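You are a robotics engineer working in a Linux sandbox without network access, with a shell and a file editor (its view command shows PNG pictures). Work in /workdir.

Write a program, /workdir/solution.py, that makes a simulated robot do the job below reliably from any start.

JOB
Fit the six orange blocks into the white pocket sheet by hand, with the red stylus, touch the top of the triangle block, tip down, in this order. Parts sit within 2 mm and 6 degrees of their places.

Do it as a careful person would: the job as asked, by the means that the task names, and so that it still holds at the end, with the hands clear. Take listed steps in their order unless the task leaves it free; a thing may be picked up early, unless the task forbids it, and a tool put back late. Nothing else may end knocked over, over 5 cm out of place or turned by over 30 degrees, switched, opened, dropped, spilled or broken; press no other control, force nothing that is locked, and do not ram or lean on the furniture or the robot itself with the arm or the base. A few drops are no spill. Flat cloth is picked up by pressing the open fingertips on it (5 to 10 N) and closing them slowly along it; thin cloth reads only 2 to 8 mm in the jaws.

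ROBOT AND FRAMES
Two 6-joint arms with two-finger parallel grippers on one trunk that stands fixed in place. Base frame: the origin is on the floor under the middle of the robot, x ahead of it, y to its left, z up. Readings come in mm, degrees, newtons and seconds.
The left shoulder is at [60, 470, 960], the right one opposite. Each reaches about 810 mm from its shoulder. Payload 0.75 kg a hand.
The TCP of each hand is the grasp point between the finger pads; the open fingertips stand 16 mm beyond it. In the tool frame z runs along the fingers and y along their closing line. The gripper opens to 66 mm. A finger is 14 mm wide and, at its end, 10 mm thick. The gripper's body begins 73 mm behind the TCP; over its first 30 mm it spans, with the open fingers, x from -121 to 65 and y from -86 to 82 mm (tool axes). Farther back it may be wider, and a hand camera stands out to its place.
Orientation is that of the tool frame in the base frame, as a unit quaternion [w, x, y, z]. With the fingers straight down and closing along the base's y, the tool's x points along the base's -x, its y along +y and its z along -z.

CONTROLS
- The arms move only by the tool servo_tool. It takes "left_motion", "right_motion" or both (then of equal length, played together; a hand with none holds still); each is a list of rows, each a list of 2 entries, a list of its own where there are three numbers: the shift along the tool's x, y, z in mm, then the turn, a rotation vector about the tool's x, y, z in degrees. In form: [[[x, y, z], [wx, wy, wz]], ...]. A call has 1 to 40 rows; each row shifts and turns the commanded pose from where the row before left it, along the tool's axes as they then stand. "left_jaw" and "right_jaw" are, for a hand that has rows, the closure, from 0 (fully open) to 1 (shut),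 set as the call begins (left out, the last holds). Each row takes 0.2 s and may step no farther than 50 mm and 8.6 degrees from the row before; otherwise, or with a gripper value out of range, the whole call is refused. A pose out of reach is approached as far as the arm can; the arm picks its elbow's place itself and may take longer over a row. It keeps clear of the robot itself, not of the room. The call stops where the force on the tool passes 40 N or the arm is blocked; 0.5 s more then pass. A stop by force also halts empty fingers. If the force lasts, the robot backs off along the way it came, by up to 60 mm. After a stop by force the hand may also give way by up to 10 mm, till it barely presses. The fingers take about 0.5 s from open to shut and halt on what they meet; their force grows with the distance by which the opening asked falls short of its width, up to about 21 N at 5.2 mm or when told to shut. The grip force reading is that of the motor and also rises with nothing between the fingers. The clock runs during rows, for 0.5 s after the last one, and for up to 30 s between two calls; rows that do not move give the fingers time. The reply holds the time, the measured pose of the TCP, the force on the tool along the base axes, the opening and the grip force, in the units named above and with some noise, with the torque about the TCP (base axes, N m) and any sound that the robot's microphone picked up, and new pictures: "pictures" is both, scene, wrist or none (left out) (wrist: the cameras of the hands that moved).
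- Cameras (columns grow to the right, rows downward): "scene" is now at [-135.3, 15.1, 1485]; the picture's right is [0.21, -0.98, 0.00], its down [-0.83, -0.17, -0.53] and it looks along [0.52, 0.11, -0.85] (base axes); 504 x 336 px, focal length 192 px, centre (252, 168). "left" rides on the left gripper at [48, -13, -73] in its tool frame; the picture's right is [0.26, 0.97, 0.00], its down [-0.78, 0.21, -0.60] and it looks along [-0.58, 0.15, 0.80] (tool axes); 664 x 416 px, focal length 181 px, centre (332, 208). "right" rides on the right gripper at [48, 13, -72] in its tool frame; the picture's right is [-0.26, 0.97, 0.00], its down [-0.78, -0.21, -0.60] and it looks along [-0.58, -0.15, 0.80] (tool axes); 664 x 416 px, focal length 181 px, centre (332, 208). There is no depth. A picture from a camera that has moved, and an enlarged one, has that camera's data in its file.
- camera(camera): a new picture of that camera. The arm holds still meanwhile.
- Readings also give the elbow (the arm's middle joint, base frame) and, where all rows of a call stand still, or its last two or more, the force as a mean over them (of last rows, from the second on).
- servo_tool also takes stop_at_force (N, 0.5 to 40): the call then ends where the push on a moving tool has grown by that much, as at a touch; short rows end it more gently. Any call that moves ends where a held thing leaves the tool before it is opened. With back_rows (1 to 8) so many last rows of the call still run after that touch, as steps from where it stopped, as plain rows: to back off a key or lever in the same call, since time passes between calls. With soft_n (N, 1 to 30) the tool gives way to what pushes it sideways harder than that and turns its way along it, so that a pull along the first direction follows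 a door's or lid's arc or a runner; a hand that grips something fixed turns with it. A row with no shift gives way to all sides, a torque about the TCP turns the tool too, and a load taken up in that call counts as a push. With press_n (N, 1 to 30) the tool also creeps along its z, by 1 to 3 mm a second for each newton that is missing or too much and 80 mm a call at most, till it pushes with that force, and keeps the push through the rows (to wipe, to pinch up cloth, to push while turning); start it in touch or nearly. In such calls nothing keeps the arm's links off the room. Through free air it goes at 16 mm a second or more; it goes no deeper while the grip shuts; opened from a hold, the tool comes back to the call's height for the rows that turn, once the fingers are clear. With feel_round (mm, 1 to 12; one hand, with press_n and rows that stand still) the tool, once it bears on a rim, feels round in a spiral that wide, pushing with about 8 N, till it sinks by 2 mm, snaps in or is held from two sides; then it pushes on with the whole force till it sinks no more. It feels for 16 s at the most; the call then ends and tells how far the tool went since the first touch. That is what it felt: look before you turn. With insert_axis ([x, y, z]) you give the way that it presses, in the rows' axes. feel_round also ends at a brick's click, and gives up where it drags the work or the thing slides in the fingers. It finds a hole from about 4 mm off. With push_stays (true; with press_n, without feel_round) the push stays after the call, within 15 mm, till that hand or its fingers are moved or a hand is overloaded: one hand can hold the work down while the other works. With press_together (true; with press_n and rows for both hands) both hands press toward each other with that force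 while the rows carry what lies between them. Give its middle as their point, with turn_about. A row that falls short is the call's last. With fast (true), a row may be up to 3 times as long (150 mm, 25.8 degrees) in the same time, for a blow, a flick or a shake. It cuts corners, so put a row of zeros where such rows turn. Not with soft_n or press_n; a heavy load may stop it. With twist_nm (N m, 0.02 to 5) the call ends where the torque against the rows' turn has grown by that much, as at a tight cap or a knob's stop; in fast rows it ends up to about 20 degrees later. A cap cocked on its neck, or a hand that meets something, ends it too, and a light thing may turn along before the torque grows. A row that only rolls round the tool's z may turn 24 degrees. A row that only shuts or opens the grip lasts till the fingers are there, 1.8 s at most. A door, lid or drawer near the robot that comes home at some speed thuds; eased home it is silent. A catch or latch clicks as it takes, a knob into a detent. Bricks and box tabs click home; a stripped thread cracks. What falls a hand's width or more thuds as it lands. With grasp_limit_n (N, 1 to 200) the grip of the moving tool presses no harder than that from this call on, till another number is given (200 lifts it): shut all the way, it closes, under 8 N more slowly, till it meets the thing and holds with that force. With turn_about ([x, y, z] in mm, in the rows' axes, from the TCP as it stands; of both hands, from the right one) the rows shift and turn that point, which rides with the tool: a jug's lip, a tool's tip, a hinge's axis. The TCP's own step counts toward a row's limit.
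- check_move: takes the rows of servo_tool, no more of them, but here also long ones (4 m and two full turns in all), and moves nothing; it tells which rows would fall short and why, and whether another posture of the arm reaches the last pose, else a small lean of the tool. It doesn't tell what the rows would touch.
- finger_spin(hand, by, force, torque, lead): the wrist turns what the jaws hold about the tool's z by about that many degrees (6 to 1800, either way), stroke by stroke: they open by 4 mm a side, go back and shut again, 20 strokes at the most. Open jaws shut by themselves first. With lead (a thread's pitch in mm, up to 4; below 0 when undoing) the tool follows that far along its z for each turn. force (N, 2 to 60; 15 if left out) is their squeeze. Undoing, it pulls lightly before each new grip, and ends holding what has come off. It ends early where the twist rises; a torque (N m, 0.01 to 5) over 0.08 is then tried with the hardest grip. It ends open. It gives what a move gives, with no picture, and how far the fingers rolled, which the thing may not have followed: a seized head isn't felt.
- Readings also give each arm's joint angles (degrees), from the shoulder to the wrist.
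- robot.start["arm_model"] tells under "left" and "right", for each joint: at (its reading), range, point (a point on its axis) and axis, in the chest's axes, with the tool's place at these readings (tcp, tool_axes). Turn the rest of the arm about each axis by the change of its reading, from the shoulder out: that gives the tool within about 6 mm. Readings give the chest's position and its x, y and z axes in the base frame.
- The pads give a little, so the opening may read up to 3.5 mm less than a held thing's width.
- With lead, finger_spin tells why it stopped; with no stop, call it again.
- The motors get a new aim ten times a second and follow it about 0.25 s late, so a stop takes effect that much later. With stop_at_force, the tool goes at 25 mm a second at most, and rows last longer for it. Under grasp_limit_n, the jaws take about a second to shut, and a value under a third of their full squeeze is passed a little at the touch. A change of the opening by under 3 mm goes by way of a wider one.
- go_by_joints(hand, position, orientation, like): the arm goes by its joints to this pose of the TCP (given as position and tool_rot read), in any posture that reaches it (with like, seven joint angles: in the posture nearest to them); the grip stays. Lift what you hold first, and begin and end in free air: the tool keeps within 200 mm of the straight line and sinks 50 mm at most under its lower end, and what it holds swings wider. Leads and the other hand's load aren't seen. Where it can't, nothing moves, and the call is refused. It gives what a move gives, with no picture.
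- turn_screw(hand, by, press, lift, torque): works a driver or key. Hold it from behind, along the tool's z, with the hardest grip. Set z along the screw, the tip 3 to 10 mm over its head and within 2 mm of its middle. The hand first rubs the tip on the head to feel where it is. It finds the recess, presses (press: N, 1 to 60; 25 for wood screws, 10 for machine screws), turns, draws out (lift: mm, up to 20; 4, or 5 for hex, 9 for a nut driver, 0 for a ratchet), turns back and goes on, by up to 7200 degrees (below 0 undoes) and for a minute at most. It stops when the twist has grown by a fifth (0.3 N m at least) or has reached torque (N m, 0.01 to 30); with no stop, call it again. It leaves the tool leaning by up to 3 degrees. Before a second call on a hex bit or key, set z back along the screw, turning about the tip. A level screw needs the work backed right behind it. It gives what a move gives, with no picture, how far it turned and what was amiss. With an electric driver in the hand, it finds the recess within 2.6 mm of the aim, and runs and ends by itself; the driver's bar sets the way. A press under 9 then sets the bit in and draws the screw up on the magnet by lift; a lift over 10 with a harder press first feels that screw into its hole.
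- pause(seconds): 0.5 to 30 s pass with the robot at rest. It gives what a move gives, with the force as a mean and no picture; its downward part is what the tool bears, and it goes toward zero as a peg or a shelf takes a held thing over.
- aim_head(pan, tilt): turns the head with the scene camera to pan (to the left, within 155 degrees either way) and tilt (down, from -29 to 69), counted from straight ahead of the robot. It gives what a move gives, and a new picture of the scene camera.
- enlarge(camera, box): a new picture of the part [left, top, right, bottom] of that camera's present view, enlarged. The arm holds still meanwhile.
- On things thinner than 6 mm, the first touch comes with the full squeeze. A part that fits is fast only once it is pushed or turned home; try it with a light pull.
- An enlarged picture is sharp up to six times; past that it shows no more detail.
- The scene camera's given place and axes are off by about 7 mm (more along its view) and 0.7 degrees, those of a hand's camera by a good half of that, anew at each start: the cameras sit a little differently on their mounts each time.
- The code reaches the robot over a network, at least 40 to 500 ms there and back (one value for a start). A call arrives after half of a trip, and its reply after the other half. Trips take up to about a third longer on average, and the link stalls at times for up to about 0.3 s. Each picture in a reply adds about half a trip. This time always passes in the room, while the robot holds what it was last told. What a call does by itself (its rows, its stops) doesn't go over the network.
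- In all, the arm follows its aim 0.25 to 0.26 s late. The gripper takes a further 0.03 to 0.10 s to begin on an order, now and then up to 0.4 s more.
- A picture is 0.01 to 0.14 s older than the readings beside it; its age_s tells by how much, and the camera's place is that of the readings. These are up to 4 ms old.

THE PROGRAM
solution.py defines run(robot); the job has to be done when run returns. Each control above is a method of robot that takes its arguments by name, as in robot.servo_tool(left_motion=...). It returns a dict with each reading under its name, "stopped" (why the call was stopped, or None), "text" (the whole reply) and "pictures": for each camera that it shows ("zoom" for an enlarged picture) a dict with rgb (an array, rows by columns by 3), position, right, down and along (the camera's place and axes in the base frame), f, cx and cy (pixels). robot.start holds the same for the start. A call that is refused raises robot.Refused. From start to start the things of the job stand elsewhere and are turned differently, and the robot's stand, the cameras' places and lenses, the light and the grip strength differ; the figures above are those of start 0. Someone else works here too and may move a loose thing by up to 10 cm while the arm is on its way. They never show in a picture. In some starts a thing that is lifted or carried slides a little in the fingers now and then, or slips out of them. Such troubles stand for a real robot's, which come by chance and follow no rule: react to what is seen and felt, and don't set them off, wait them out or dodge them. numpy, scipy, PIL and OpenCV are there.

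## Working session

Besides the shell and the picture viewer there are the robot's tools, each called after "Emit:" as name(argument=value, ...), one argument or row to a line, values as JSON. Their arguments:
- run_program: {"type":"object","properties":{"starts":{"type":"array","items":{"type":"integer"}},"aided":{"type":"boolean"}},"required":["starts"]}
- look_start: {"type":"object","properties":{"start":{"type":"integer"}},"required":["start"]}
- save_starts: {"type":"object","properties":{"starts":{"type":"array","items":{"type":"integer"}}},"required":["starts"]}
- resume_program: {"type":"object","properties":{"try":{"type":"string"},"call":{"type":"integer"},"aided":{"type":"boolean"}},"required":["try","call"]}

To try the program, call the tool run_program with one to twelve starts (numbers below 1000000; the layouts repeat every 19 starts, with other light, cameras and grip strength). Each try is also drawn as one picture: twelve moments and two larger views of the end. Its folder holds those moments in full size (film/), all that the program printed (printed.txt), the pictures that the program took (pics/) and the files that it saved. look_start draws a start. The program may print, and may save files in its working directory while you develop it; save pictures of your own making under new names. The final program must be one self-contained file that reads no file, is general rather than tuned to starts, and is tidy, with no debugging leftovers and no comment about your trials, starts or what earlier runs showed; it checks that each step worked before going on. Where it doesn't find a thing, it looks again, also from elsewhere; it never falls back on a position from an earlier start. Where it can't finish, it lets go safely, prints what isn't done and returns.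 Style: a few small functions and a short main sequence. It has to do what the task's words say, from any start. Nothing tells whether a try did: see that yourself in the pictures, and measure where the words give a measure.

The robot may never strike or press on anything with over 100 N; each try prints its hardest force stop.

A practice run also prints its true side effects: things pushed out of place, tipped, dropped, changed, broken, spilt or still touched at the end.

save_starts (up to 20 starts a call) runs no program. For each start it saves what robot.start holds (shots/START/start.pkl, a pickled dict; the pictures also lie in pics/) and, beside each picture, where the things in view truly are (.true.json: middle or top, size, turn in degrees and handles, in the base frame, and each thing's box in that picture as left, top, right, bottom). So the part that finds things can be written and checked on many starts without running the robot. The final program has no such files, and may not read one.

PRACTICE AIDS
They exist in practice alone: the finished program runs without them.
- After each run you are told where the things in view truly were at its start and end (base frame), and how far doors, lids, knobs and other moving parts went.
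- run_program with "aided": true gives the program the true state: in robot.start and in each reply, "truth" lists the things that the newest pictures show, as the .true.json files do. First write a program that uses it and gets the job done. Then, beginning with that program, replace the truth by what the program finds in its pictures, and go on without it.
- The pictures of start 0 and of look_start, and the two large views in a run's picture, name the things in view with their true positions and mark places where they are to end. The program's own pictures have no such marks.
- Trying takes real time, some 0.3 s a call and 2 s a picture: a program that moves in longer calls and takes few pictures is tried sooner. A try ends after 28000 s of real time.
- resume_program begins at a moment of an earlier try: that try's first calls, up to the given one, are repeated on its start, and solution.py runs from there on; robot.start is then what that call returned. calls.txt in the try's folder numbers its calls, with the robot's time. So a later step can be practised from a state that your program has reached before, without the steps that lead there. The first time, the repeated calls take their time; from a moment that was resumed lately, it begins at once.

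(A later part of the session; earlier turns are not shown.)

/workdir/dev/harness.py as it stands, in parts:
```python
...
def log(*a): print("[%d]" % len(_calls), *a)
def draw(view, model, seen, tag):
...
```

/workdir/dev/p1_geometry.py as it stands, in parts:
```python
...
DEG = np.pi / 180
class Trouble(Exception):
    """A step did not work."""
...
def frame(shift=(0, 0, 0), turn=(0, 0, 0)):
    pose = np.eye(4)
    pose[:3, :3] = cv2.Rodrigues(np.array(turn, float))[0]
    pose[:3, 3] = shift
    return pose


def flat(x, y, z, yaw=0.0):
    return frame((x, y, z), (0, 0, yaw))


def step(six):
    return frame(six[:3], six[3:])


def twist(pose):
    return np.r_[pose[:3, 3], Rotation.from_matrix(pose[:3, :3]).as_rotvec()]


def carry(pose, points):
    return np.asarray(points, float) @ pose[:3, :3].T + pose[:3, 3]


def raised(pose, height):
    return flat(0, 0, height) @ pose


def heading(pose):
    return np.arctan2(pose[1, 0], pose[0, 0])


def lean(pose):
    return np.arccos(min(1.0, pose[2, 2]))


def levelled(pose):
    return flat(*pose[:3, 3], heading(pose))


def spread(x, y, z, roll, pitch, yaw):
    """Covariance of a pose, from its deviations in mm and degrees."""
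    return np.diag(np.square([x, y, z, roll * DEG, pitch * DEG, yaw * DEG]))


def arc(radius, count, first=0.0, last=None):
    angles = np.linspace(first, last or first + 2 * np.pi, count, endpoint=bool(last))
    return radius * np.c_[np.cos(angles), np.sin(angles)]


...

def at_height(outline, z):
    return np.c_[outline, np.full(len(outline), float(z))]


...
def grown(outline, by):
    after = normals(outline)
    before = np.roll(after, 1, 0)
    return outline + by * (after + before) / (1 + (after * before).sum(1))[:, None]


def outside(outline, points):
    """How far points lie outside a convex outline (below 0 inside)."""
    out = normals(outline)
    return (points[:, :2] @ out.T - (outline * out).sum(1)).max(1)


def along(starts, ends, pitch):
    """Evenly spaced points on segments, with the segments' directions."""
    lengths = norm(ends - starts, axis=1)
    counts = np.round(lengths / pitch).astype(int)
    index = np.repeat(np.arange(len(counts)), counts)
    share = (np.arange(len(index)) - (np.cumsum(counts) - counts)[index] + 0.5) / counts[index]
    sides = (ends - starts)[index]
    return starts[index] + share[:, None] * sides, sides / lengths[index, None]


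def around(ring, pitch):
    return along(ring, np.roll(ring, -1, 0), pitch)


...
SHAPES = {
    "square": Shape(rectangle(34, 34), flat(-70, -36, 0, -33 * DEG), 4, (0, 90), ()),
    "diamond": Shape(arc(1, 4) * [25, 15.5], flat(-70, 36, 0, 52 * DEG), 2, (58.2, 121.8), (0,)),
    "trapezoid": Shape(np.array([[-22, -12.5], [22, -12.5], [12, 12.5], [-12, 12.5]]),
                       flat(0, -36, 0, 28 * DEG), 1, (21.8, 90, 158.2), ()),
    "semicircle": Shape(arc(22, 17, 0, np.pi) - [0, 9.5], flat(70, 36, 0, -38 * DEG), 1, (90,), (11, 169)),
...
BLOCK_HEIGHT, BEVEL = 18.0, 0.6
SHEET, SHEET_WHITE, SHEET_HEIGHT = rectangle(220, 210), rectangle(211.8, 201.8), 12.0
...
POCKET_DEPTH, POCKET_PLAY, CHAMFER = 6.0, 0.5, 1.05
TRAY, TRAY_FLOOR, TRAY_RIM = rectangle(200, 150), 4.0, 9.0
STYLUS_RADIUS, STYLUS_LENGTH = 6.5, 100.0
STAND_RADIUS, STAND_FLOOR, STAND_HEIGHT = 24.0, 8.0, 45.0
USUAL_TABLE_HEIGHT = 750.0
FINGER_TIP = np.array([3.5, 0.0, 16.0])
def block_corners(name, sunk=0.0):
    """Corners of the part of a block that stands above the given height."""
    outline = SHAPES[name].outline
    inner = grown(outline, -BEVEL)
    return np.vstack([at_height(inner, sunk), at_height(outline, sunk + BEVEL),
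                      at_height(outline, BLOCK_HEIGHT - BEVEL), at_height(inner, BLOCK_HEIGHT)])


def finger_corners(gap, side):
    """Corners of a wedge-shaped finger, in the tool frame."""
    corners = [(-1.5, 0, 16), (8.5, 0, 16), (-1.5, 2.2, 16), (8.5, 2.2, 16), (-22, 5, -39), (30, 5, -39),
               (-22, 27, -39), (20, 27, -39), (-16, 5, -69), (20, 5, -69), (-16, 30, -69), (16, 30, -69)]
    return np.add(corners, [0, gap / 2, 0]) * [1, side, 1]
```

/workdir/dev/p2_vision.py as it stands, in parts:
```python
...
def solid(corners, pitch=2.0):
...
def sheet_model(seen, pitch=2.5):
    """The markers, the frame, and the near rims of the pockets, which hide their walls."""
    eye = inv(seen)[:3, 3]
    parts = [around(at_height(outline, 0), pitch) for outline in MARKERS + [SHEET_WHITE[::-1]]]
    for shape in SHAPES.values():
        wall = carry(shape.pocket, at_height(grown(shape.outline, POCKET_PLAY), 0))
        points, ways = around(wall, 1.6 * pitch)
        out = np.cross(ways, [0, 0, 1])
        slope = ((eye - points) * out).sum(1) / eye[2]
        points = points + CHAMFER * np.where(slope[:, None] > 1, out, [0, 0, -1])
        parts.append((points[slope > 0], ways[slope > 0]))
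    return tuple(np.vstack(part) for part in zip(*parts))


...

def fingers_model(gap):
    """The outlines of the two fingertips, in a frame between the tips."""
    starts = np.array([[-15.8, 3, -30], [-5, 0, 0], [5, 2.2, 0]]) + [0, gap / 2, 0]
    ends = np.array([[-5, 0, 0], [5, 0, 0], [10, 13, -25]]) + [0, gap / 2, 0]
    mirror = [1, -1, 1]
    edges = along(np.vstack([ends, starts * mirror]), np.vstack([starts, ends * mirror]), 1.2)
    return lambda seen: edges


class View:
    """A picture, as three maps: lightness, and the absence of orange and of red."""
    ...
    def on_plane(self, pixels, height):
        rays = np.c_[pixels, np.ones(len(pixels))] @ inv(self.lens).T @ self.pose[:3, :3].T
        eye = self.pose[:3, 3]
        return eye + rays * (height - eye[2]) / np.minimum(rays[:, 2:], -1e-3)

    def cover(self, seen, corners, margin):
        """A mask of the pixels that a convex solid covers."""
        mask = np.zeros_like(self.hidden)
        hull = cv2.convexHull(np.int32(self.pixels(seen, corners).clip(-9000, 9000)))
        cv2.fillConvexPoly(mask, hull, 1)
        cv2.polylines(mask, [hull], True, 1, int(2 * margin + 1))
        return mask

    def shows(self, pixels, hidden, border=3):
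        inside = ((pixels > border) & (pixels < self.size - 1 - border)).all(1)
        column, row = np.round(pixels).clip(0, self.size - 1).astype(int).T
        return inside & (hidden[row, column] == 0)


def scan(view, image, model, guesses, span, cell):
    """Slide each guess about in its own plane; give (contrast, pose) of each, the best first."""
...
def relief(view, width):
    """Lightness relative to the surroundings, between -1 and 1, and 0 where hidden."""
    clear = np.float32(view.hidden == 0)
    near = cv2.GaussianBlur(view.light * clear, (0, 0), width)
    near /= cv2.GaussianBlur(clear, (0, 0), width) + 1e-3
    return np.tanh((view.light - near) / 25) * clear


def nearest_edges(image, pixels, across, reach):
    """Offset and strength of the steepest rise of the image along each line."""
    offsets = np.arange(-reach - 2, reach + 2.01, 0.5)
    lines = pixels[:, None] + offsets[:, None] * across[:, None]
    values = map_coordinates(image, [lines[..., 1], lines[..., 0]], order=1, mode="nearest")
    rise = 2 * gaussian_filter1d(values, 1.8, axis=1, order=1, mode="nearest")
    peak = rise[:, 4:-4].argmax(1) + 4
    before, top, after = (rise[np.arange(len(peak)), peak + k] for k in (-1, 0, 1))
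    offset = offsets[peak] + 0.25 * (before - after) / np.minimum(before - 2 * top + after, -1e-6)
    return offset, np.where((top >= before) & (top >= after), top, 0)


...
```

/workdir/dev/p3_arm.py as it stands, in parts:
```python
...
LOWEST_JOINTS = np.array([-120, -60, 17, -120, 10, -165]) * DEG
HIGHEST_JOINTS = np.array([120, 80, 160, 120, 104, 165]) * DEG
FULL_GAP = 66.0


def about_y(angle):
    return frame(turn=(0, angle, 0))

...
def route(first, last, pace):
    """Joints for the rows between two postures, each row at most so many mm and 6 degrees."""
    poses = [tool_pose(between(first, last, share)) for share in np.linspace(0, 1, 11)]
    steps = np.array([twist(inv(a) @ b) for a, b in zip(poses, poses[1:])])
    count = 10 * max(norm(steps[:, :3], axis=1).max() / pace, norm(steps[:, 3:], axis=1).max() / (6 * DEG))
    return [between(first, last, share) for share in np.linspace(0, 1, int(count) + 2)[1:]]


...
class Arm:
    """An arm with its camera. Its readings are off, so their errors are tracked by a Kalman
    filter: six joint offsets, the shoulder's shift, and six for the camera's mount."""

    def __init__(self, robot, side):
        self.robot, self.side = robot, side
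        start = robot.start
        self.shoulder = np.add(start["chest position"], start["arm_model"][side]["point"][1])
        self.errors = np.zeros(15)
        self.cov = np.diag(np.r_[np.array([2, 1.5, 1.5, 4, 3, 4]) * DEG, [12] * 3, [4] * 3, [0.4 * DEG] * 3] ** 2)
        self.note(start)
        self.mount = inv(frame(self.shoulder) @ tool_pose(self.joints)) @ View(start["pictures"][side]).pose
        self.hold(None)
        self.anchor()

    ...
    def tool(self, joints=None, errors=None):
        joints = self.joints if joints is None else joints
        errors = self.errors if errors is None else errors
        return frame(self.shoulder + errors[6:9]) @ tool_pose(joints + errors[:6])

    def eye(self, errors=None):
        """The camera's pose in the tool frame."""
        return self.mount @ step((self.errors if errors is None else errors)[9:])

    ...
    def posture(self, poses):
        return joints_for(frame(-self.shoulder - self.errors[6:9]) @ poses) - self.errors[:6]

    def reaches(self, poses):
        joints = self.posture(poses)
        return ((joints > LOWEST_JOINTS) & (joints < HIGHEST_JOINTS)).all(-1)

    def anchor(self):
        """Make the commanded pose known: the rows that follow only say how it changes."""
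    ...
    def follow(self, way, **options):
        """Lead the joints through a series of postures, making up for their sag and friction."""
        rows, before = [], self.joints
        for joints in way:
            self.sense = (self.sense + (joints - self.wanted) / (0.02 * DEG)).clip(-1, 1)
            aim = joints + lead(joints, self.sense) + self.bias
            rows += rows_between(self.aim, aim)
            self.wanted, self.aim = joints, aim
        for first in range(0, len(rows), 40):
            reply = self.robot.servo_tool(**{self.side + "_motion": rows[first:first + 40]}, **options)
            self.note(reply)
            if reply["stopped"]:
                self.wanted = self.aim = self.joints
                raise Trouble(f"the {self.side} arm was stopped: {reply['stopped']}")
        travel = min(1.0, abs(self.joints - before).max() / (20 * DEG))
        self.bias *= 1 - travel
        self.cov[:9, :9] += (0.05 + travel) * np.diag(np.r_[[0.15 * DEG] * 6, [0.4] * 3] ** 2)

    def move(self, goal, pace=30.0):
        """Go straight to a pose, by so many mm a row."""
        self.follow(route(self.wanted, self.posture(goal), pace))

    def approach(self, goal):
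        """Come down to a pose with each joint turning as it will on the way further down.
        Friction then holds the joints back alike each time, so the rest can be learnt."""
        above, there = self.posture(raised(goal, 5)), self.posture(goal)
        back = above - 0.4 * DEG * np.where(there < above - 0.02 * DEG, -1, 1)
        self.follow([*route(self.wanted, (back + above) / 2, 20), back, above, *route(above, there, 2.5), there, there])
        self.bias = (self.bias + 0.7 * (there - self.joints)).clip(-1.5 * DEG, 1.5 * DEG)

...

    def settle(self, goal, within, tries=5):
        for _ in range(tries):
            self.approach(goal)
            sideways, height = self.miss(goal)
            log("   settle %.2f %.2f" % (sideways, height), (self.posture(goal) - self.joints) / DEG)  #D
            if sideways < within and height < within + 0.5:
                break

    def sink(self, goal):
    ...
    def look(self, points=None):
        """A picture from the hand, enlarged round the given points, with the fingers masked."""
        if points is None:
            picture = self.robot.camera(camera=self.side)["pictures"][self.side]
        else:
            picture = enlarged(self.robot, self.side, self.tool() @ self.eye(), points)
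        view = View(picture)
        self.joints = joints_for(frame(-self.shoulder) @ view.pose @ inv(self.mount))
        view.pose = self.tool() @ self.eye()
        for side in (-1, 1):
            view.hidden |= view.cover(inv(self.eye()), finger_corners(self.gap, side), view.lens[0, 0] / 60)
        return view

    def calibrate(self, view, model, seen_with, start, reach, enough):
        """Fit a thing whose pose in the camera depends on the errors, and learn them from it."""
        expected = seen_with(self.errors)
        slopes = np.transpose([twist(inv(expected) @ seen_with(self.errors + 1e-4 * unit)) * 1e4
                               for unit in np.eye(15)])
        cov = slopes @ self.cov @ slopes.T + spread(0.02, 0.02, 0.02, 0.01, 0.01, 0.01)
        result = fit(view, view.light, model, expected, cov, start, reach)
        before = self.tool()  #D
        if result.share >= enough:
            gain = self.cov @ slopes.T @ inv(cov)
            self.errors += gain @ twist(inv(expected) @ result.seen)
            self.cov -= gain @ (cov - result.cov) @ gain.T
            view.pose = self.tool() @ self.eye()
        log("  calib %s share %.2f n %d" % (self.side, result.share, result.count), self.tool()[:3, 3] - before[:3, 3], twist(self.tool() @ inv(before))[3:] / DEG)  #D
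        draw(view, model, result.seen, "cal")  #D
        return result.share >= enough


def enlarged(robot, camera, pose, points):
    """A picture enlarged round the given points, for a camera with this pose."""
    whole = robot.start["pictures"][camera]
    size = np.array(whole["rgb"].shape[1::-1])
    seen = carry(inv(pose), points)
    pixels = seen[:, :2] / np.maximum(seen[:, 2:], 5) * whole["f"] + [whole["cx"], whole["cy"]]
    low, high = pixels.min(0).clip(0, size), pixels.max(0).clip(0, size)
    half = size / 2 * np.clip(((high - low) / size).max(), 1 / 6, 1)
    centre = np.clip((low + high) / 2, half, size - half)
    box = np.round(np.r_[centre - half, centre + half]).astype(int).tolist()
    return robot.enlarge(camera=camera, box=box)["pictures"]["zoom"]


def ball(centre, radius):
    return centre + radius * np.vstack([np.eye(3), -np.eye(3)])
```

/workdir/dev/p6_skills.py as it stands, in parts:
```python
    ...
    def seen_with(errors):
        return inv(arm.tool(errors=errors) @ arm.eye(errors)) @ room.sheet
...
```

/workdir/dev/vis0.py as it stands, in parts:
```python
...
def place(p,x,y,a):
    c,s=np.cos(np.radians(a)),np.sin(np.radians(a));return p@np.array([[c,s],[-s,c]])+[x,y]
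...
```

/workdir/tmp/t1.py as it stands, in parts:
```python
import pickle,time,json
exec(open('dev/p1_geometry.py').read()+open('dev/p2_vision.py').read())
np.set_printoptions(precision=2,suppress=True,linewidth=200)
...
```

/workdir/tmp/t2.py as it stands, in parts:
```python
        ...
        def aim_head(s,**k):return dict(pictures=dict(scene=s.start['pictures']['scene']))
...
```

View /workdir/tmp/a.png

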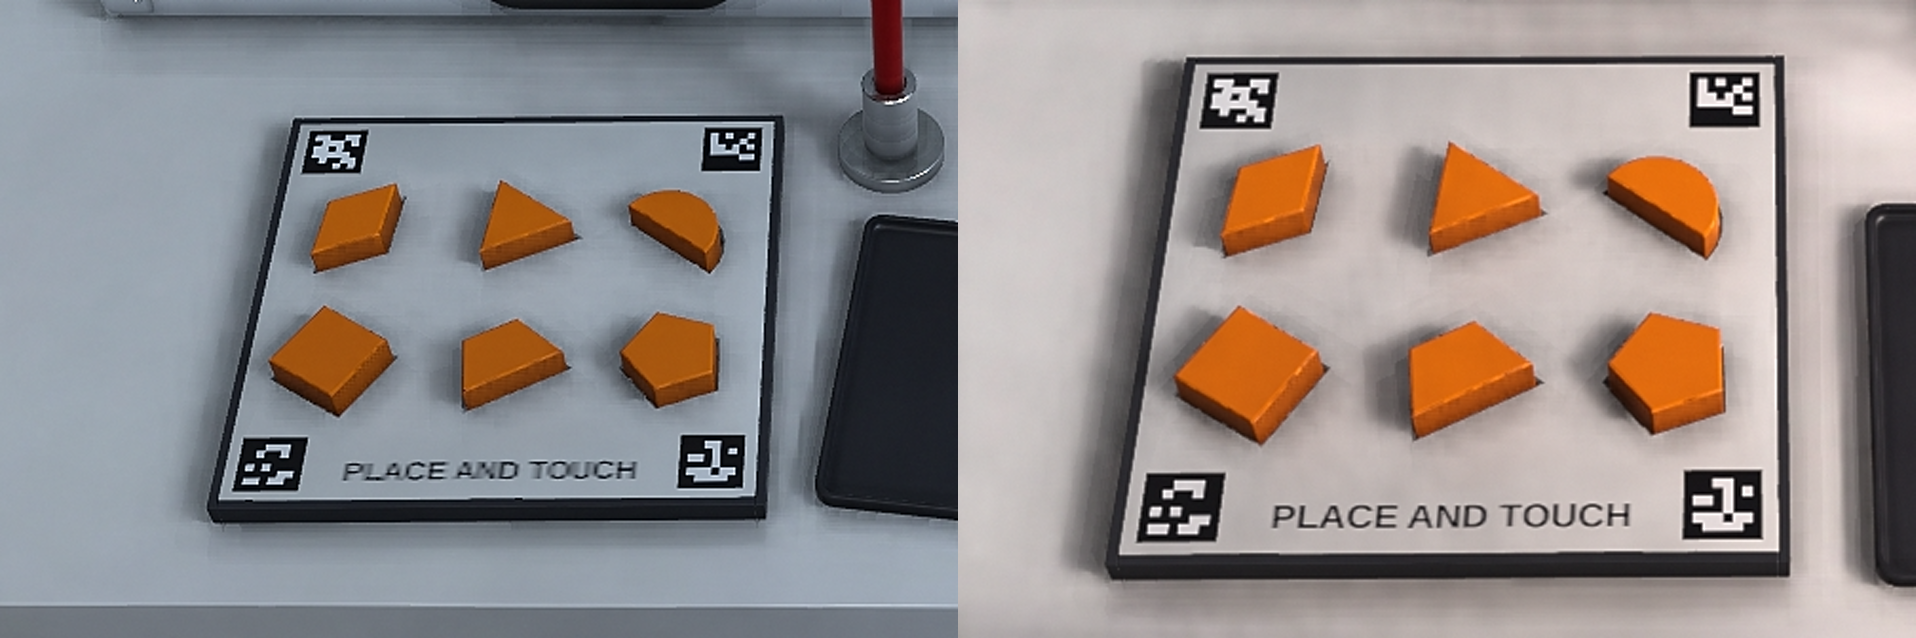

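```bash
cd /workdir && cp -r dev dev_015 && python3 - <<'E'
def sub(f,a,b,n=1):
    s=open(f).read();assert s.count(a)>=1,(f,a);open(f,'w').write(s.replace(a,b))
f='dev/p1_geometry.py'
sub(f,'''STYLUS_RADIUS, STYLUS_LENGTH = 6.5, 100.0
STAND_RADIUS, STAND_FLOOR, STAND_HEIGHT = 24.0, 8.0, 45.0
''','''# The stylus and its stand both have their origin at the stylus's tip.
STYLUS_WIDTH, STYLUS_LENGTH = 12.5, 100.0
STAND_RADIUS, STAND_FLOOR, TUBE_RADIUS, BORE_RADIUS, TUBE_HEIGHT = 24.0, 8.0, 12.1, 7.5, 37.0
''')
sub(f,'''def finger_corners(gap, side):''','''def rings(*radii_and_heights):
    return np.vstack([at_height(arc(radius, 24), z) for radius, z in radii_and_heights])


def stylus_corners(standing=False):
    """Corners of the red part of the stylus; in the stand, of the part that shows."""
    radius = STYLUS_WIDTH / 2
    lower = [(radius, TUBE_HEIGHT)] if standing else [(3, 6.5), (radius, 17)]
    return rings(*lower, (radius, STYLUS_LENGTH - 1.5), (radius - 1.5, STYLUS_LENGTH))


def finger_corners(gap, side):''')
sub(f,'''def along(starts''','''def joined(parts):
    return tuple(np.vstack(part) for part in zip(*parts))


def along(starts''')
f='dev/p2_vision.py'
sub(f,'return tuple(np.vstack(part) for part in zip(*parts))','return joined(parts)')
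sub(f,'''def fingers_model(gap):''','''def stand_model(seen):
    """The foot and the tube. They are shiny, so either side of an edge may be the darker."""
    foot, ways = solid(rings((STAND_RADIUS, -STAND_FLOOR), (STAND_RADIUS, -0.5)), 4)(seen)
    sight = (inv(seen)[:3, 3] - foot)[:, :2]
    passed = foot[:, :2] + sight * (-(foot[:, :2] * sight).sum(1) / (sight ** 2).sum(1)).clip(0)[:, None]
    shown = norm(passed, axis=1) > TUBE_RADIUS + 1.5
    tube, sides = solid(rings((TUBE_RADIUS, 0), (TUBE_RADIUS, TUBE_HEIGHT)), 3)(seen)
    upright = abs(sides[:, 2]) > 0.5
    return joined([(foot[shown], ways[shown]), (tube[upright], sides[upright]),
                   around(rings((TUBE_RADIUS, TUBE_HEIGHT - 0.3)), 2),
                   around(rings((BORE_RADIUS, TUBE_HEIGHT)), 2)])


def fingers_model(gap):''')
s=open(f).read()
s=s[:s.index('def nearest_edges')]+'''def nearest_edges(image, pixels, across, reach, signed):
    """Offset and strength of the steepest rise (unsigned: or fall) of the image along each line."""
    offsets = np.arange(-reach - 2, reach + 2.01, 0.5)
    lines = pixels[:, None] + offsets[:, None] * across[:, None]
    values = map_coordinates(image, [lines[..., 1], lines[..., 0]], order=1, mode="nearest")
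    rise = 2 * gaussian_filter1d(values, 1.8, axis=1, order=1, mode="nearest")
    rise = rise if signed else 2 * abs(rise)
    peak = rise[:, 4:-4].argmax(1) + 4
    before, top, after = (rise[np.arange(len(peak)), peak + k] for k in (-1, 0, 1))
    offset = offsets[peak] + 0.25 * (before - after) / np.minimum(before - 2 * top + after, -1e-6)
    return offset, np.where((top >= before) & (top >= after), top, 0)


# A fit: the share of the model's edges that were met, its pose in the camera, and the covariance.
Fit = namedtuple("Fit", "share seen cov")


def best_of(fits):
    return max(fits, key=lambda result: result.share)


def fit(view, image, model, expected, cov, start=None, reach=5.0, signed=True):
    """Move a pose, expected with the given covariance, till the model meets the image's edges."""
    seen = expected if start is None else start
    prior = inv(cov)
    for radius in np.geomspace(max(reach, 2.0), 2.0, 5):
        points, ways = model(seen)
        pixels = view.pixels(seen, points)
        keep = view.shows(pixels)
        if keep.sum() < 15:
            return Fit(0.0, expected, cov)
        points, pixels = points[keep], pixels[keep]
        across = (view.pixels(seen, points + 0.01 * ways[keep]) - pixels)[:, ::-1] * [-100, 100]
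        scale = norm(across, axis=1) + 1e-9
        across /= scale[:, None]
        offset, strength = nearest_edges(image, pixels, across, radius, signed)
        goal, found, weight = (pixels * across).sum(1) + offset, strength > 6, np.minimum(scale / 1.5, 1)
        for _ in range(3):
            miss = (view.pixels(seen, points) * across).sum(1) - goal
            x, y, z = carry(seen, points).T
            pull = np.c_[across, -(across[:, 0] * x + across[:, 1] * y) / z] @ seen[:3, :3]
            pull *= view.lens[0, 0] / z[:, None]
            slopes = np.c_[pull, np.cross(points, pull)]
            weighted = slopes.T * found * weight / (1 + (3 * miss / radius) ** 2) ** 2
            information = weighted @ slopes + prior
            change = weighted @ miss + prior @ twist(inv(expected) @ seen)
            seen = seen @ step(-np.linalg.solve(information, change))
    return Fit(np.average(found & (abs(miss) < 0.9), weights=weight), seen, inv(information))


def presence(image):
    """A colour map flattened to 0 (without the colour) and -1 (with it)."""
    return (image / 50 + 0.4).clip(-1, 0)


def blobs(view, image, height):
    """Middles and radii of the coloured patches, on a plane at the given height."""
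    count, labels = cv2.connectedComponents(np.uint8(image < -35))
    for label in range(1, count):
        pixels = np.argwhere(labels == label)[:, ::-1]
        if len(pixels) >= 6:
            points = view.on_plane(pixels, height)
            middle = (points.min(0) + points.max(0)) / 2
            yield middle, norm(points - middle, axis=1).max()


def match(view, image, corners, guesses, span, cov):
    """The best fit of a coloured solid near the guessed poses: its share and its pose in the room."""
    model = solid(corners)
    seen = [inv(view.pose) @ guess for guess in guesses]
    pixel = norm(seen[0][:3, 3]) / view.lens[0, 0]
    rough = scan(view, presence(image), model, seen, span, 1.2)[:3]
    best = best_of(fit(view, image, model, pose, cov, reach=3 / pixel) for _, pose in rough)
    return best.share, view.pose @ best.seen
'''
s=s.replace('''    def cover(self, seen, corners, margin):
        """A mask of the pixels that a convex solid covers."""
        mask = np.zeros_like(self.hidden)
        hull = cv2.convexHull(np.int32(self.pixels(seen, corners).clip(-9000, 9000)))
        cv2.fillConvexPoly(mask, hull, 1)
        cv2.polylines(mask, [hull], True, 1, int(2 * margin + 1))
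        return mask

    def shows(self, pixels, hidden, border=3):
        inside = ((pixels > border) & (pixels < self.size - 1 - border)).all(1)
        column, row = np.round(pixels).clip(0, self.size - 1).astype(int).T
        return inside & (hidden[row, column] == 0)
''','''    def hide(self, pose, corners, margin=0.01):
        """Mask what a convex solid in the room covers, and a margin (an angle) round it."""
        hull = cv2.convexHull(np.int32(self.pixels(inv(self.pose) @ pose, corners).clip(-9000, 9000)))
        cv2.fillConvexPoly(self.hidden, hull, 1)
        cv2.polylines(self.hidden, [hull], True, 1, int(2 * margin * self.lens[0, 0] + 1))

    def hide_colour(self, image):
        self.hidden |= cv2.dilate(np.uint8(image < -25), np.ones((7, 7)))

    def shows(self, pixels):
        inside = ((pixels > 3) & (pixels < self.size - 4)).all(1)
        column, row = np.round(pixels).clip(0, self.size - 1).astype(int).T
        return inside & (self.hidden[row, column] == 0)
''')
s+='''

def enlarged(robot, camera, pose, points):
    """A picture enlarged round the given points, for a camera with this pose."""
    whole = robot.start["pictures"][camera]
    size = np.array(whole["rgb"].shape[1::-1])
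    seen = carry(inv(pose), points)
    pixels = seen[:, :2] / np.maximum(seen[:, 2:], 5) * whole["f"] + [whole["cx"], whole["cy"]]
    low, high = pixels.min(0).clip(0, size), pixels.max(0).clip(0, size)
    half = size / 2 * np.clip(((high - low) / size).max(), 1 / 6, 1)
    centre = np.clip((low + high) / 2, half, size - half)
    box = np.round(np.r_[centre - half, centre + half]).astype(int).tolist()
    return robot.enlarge(camera=camera, box=box)["pictures"]["zoom"]
'''
open(f,'w').write(s)
sub('dev/p1_geometry.py','''def at_height(outline, z):''','''def ball(centre, radius):
    return centre + radius * np.vstack([np.eye(3), -np.eye(3)])


def at_height(outline, z):''')

f='dev/p3_arm.py'
s=open(f).read()
s=s[:s.index('\n\ndef enlarged(')]
open(f,'w').write(s)
sub(f,'''        self.cov = np.diag(np.r_[np.array([2, 1.5, 1.5, 4, 3, 4]) * DEG, [12] * 3, [4] * 3, [0.4 * DEG] * 3] ** 2)
''','''        self.cov = np.diag(ERRORS_AT_FIRST ** 2)
''')
sub(f,'''FULL_GAP = 66.0
''','''FULL_GAP = 66.0
# Deviations of the errors in an arm's readings: joints, shoulder, and the camera's mount.
ERRORS_AT_FIRST = np.r_[np.array([2, 1.5, 1.5, 4, 3, 4]) * DEG, [12] * 3, [4] * 3, [0.4 * DEG] * 3]
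ERRORS_PER_MOVE = np.r_[[0.2 * DEG] * 6, [1.2] * 3, [0] * 6]
''')
sub(f,'''    """An arm with its camera. Its readings are off, so their errors are tracked by a Kalman
    filter: six joint offsets, the shoulder's shift, and six for the camera's mount."""''','''    """An arm with its camera. The errors of its readings are tracked by a Kalman filter."""''')
sub(f,'''            if reply["stopped"]:
                self.wanted = self.aim = self.joints
                raise Trouble(f"the {self.side} arm was stopped: {reply['stopped']}")
        travel = min(1.0, abs(self.joints - before).max() / (20 * DEG))
        self.bias *= 1 - travel
        self.cov[:9, :9] += (0.05 + travel) * np.diag(np.r_[[0.15 * DEG] * 6, [0.4] * 3] ** 2)
''','''            if reply["stopped"]:
                break
        moved = min(1.0, abs(self.joints - before).max() / (20 * DEG))
        self.bias *= 1 - moved
        self.cov += (0.05 + moved) * np.diag(ERRORS_PER_MOVE ** 2)
        if reply["stopped"] or abs(self.wanted - self.joints).max() > 5 * DEG:
            log("LAG", (self.wanted - self.joints) / DEG, self.joints / DEG)  #D
            self.anchor()
            raise Trouble(f"the {self.side} arm fell short: {reply['stopped'] or 'out of reach'}")
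''')
sub(f,'''        self.follow([*route(self.wanted, (back + above) / 2, 20), back, above, *route(above, there, 2.5), there, there])
''','''        way = [*route(self.wanted, (back + above) / 2, 20), back, above, *route(above, there, 2.5)]
        self.follow([*way, there, there])
''')
sub(f,'''    def settle(self, goal, within, tries=5):
        for _ in range(tries):
            self.approach(goal)
            sideways, height = self.miss(goal)
            log("   settle %.2f %.2f" % (sideways, height), (self.posture(goal) - self.joints) / DEG)  #D
            if sideways < within and height < within + 0.5:
                break
''','''    def settle(self, goal, within):
        """Approach a pose a few times, till the fingertips rest within so many mm of their place."""
        if not self.reaches(goal, 2 * DEG):
            raise Trouble(f"the {self.side} arm does not reach there")
        for extra in (0, 0, 0.2, 0.4, 0.6):
            self.approach(goal)
            sideways, height = self.miss(goal)
            log("   settle %.2f %.2f" % (sideways, height), (self.posture(goal) - self.joints) / DEG)  #D
            if sideways < within + extra and height < within + extra + 0.5:
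                break
''')
sub(f,'''    def reaches(self, poses):
        joints = self.posture(poses)
        return ((joints > LOWEST_JOINTS) & (joints < HIGHEST_JOINTS)).all(-1)
''','''    def reaches(self, poses, slack=0.0):
        joints = self.posture(poses)
        return ((joints > LOWEST_JOINTS - slack) & (joints < HIGHEST_JOINTS + slack)).all(-1)
''')
sub(f,'''        for side in (-1, 1):
            view.hidden |= view.cover(inv(self.eye()), finger_corners(self.gap, side), view.lens[0, 0] / 60)
''','''        for side in (-1, 1):
            view.hide(self.tool(), finger_corners(self.gap, side), 1 * DEG)
''')
s=open(f).read()
s=s[:s.index('    def calibrate(')]+'''    def calibrate(self, view, model, seen_with, starts, enough):
        """Fit a thing whose pose in the camera depends on the errors, and learn them from it."""
        expected = seen_with(self.errors)
        slopes = np.transpose([twist(inv(expected) @ seen_with(self.errors + 1e-4 * unit)) * 1e4
                               for unit in np.eye(15)])
        cov = slopes @ self.cov @ slopes.T + spread(0.02, 0.02, 0.02, 0.01, 0.01, 0.01)
        fits = [fit(view, view.light, model, expected, cov, start, 7) for start in starts]
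        result = best_of(fits)
        before = self.tool()  #D
        if result.share >= enough:
            gain = self.cov @ slopes.T @ inv(cov)
            self.errors += gain @ twist(inv(expected) @ result.seen)
            self.cov -= gain @ (cov - result.cov) @ gain.T
        log("  calib %s share %.2f" % (self.side, result.share), np.array([r.share for r in fits]), self.tool()[:3, 3] - before[:3, 3], twist(self.tool() @ inv(before))[3:] / DEG)  #D
        draw(view, model, result.seen, "cal")  #D
        return result.share >= enough
'''
open(f,'w').write(s)
E
cat > dev/p4_survey.py <<'E'


# ---------------------------------------------------------------- the room

def close_views(camera, spots):
    """Pair each spot with an enlarged picture that shows it."""
    views = []
    for middle, radius in spots:
        points = ball(middle, radius + 12)
        shown = [view for view in views if view.shows(view.pixels(inv(view.pose), points)).all()]
        if not shown:
            views.append(camera.look(np.vstack([ball(m, r + 15) for m, r in spots if norm(m - middle) < 150])))
        yield (shown or views[-1:])[0], middle, radius


class Room:
    """Where things are, as the head camera sees them, and how far the job has got."""

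    def __init__(self, robot, arms):
        self.robot, self.arms = robot, arms
        self.sheet = self.case = self.tray = self.stand = self.stylus = None
        self.head, self.mount = np.eye(4), np.eye(4)
        self.loose, self.seated = {}, set()
        self.touched, self.attempts = False, []

    @property
    def table(self):
        return self.sheet[2, 3] - SHEET_HEIGHT

    def support(self, point):
        """The height of what a thing would lie on at this point."""
        for pose, outline, height in ((self.sheet, SHEET, SHEET_HEIGHT), (self.tray, TRAY, TRAY_FLOOR)):
            if pose is not None and outside(outline, carry(inv(pose), [point]))[0] < 0:
                return self.table + height
        return self.table

    def pocket(self, name):
        """The pose of a block that sits in its pocket."""
        return raised(self.sheet @ SHAPES[name].pocket, -POCKET_DEPTH)

    def blocks(self):
        return {**self.loose, **{name: self.pocket(name) for name in self.seated}}

    def all_seen(self):
        return len(self.blocks()) == len(SHAPES) and self.stylus is not None

    def stylus_stands(self):
        return self.stylus is not None and lean(self.stylus) < 10 * DEG

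    def undone(self):
        """The steps of the job that are left."""
        steps = [f"fit the {name} block" for name in SHAPES if name not in self.seated]
        steps += [] if self.touched else ["touch the triangle block"]
        return steps + ([] if self.stylus_stands() else ["put the stylus into its stand"])

    def within_reach(self, point):
        """Whether this point is near an arm, and not on the case."""
        return (point[0] > 100 and min(norm((point - arm.shoulder)[:2]) for arm in self.arms) < 800
                and outside(CASE, carry(inv(self.case), [point]))[0] > -5)

    def look(self, points=None):
        """A picture from the head, enlarged round the given points."""
        if points is None:
            view = View(self.robot.camera(camera="scene")["pictures"]["scene"])
            self.head = view.pose
        else:
            view = View(enlarged(self.robot, "scene", self.head @ self.mount, points))
        view.pose = view.pose @ self.mount
        return view

    def sheet_guesses(self, whole):
        if self.sheet is not None:
            yield self.sheet
        height = USUAL_TABLE_HEIGHT + SHEET_HEIGHT if self.sheet is None else self.sheet[2, 3]
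        guesses = [inv(whole.pose) @ flat(420, 0, height, yaw * DEG) for yaw in range(0, 360, 6)]
        for _, seen in scan(whole, relief(whole, 4), sheet_sketch, guesses, 450, 3.5)[:4]:
            yield whole.pose @ seen

    def sheet_views(self):
        """Pairs of a whole and an enlarged picture with the sheet's fit in it, the likeliest first."""
        for pan, tilt in ((0, 55), (20, 50), (-20, 60)):
            self.robot.aim_head(pan=pan, tilt=tilt) if self.sheet is None or pan else None
            whole = self.look()
            for guess in self.sheet_guesses(whole):
                view = self.look(carry(guess, at_height(grown(SHEET, 25), 0)))
                view.hide_colour(view.orange)
                guesses = [inv(view.pose) @ guess @ flat(0, 0, 0, yaw * DEG) for yaw in range(-4, 5, 2)]
                start = scan(view, relief(view, 12), sheet_sketch, guesses, 20, 1.5)[0][1]
                cov = spread(30, 30, 30, 3, 3, 5) if self.sheet is None else spread(9, 9, 0.01, 0.01, 0.01, 5)
                result = fit(view, view.light, sheet_model, start, cov, reach=6)
                log("sheet share %.2f" % result.share)  #D
                view.hidden[:] = 0
                if result.share > 0.6:
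                    return whole, view, result.seen
        raise Trouble("the pocket sheet is not in view")

    def find_sheet(self):
        """Find the sheet and the blocks in it. That it lies level corrects the camera's axes."""
        whole, view, seen = self.sheet_views()
        if self.sheet is None:
            error = np.cross((view.pose @ seen)[:3, 2], [0, 0, 1])
            self.mount = frame(turn=view.pose[:3, :3].T @ error)
            view.pose, whole.pose = view.pose @ self.mount, whole.pose @ self.mount
            self.case = levelled(view.pose @ seen)
        self.sheet = levelled(view.pose @ seen)
        self.seated = {name for name in SHAPES if self.sits(view, name)}
        return whole

    def sits(self, view, name):
        """Whether this block is seen to sit flat in its pocket."""
        expected = inv(view.pose) @ self.pocket(name)
        model = solid(block_corners(name, POCKET_DEPTH))
        result = fit(view, view.orange, model, expected, spread(0.6, 0.6, 2, 4, 4, 2))
        top = at_height(SHAPES[name].outline, BLOCK_HEIGHT)
        off = carry(inv(expected) @ result.seen, top) - top
        if result.share > 0.3: log("  sits? %s share %.2f xy %.1f z %.1f" % (name, result.share, abs(off[:, :2]).max(), off[:, 2].max()))  #D
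        return result.share > 0.65 and abs(off[:, :2]).max() < 2 and off[:, 2].max() < 2

    def find_tray(self, whole):
        guesses = [inv(whole.pose) @ flat(420, 0, self.table, yaw * DEG) for yaw in range(0, 180, 4)]
        contrast, seen = scan(whole, relief(whole, 4), tray_model, guesses, 400, 3.5)[0]
        result = fit(whole, whole.light, tray_model, seen, spread(9, 9, 0.01, 0.01, 0.01, 5), reach=2)
        self.tray = whole.pose @ result.seen if contrast > 0.95 else None
        log("  tray %.2f" % contrast, (whole.pose @ result.seen)[:3, 3])  #D

    def find_blocks(self, camera, whole):
        """Look for the blocks whose places are not known."""
        wanted = [name for name in SHAPES if name not in self.blocks()]
        spots = [(middle, radius) for middle, radius in blobs(whole, whole.orange, self.table + 12)
                 if wanted and self.within_reach(middle) and 8 < radius < 130
                 and all(norm(middle - pose[:3, 3]) + radius > 50 for pose in self.blocks().values())]
        matches = []
        for (view, middle, radius), name in itertools.product(close_views(camera, spots), wanted):
            guesses = [flat(*middle[:2], self.support(middle), yaw * DEG)
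                       for yaw in range(0, 360 // SHAPES[name].folds, 8)]
            matches.append((*match(view, view.orange, block_corners(name), guesses, max(8, radius - 15),
                                   spread(5, 5, 1.5, 3, 3, 10)), name))
        for share, pose, name in sorted(matches, key=lambda found: -found[0]):
            apart = all(norm((pose - other)[:2, 3]) > 18 for other in self.blocks().values())
            if share > 0.55 and name not in self.loose and apart:
                self.loose[name] = levelled(pose)
                log("  %s %.2f" % (name, share), pose[:3, 3], "yaw %.1f lean %.1f" % (heading(pose) / DEG, lean(pose) / DEG), "next", max([m[0] for m in matches if m[2] != name and norm((m[1] - pose)[:2, 3]) < 18], default=0).__round__(2))  #D

    def find_stylus(self, camera, whole):
        """Look for the stylus in its stand, first where that was seen last."""
        height = self.table + STAND_FLOOR + (TUBE_HEIGHT + STYLUS_LENGTH) / 2
        spots = [(middle, max(radius, 45)) for middle, radius in blobs(whole, whole.red, height)
                 if self.within_reach(middle) and radius > 12]
        if self.stand is not None:
            spots.sort(key=lambda spot: norm(spot[0] - self.stand[:3, 3]))
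        for view, middle, radius in close_views(camera, spots):
            share, pose = match(view, view.red, stylus_corners(True), [flat(*middle[:2], self.table + STAND_FLOOR)],
                                radius, spread(5, 5, 1, 1, 1, 0.01))
            log("  stylus %.2f" % share, pose[:3, 3])  #D
            draw(view, solid(stylus_corners(True)), inv(view.pose) @ pose, "sty")  #D
            if share > 0.5:
                self.stand = self.stylus = levelled(pose)
                return

    def find_things(self, camera, whole):
        self.find_blocks(camera, whole)
        if self.stylus is None:
            self.find_stylus(camera, whole)

    def survey(self):
        """Find everything anew with the head camera."""
        whole = self.find_sheet()
        self.touched &= len(self.seated) == len(SHAPES)
        self.loose, self.stylus = {}, None
        self.find_tray(whole)
        self.find_things(self, whole)
        log("survey: sheet", self.sheet[:3, 3], "%.2f" % (heading(self.sheet) / DEG), "seated", sorted(self.seated), "loose", sorted(self.loose))  #D
E
```

```text
(no output)
```

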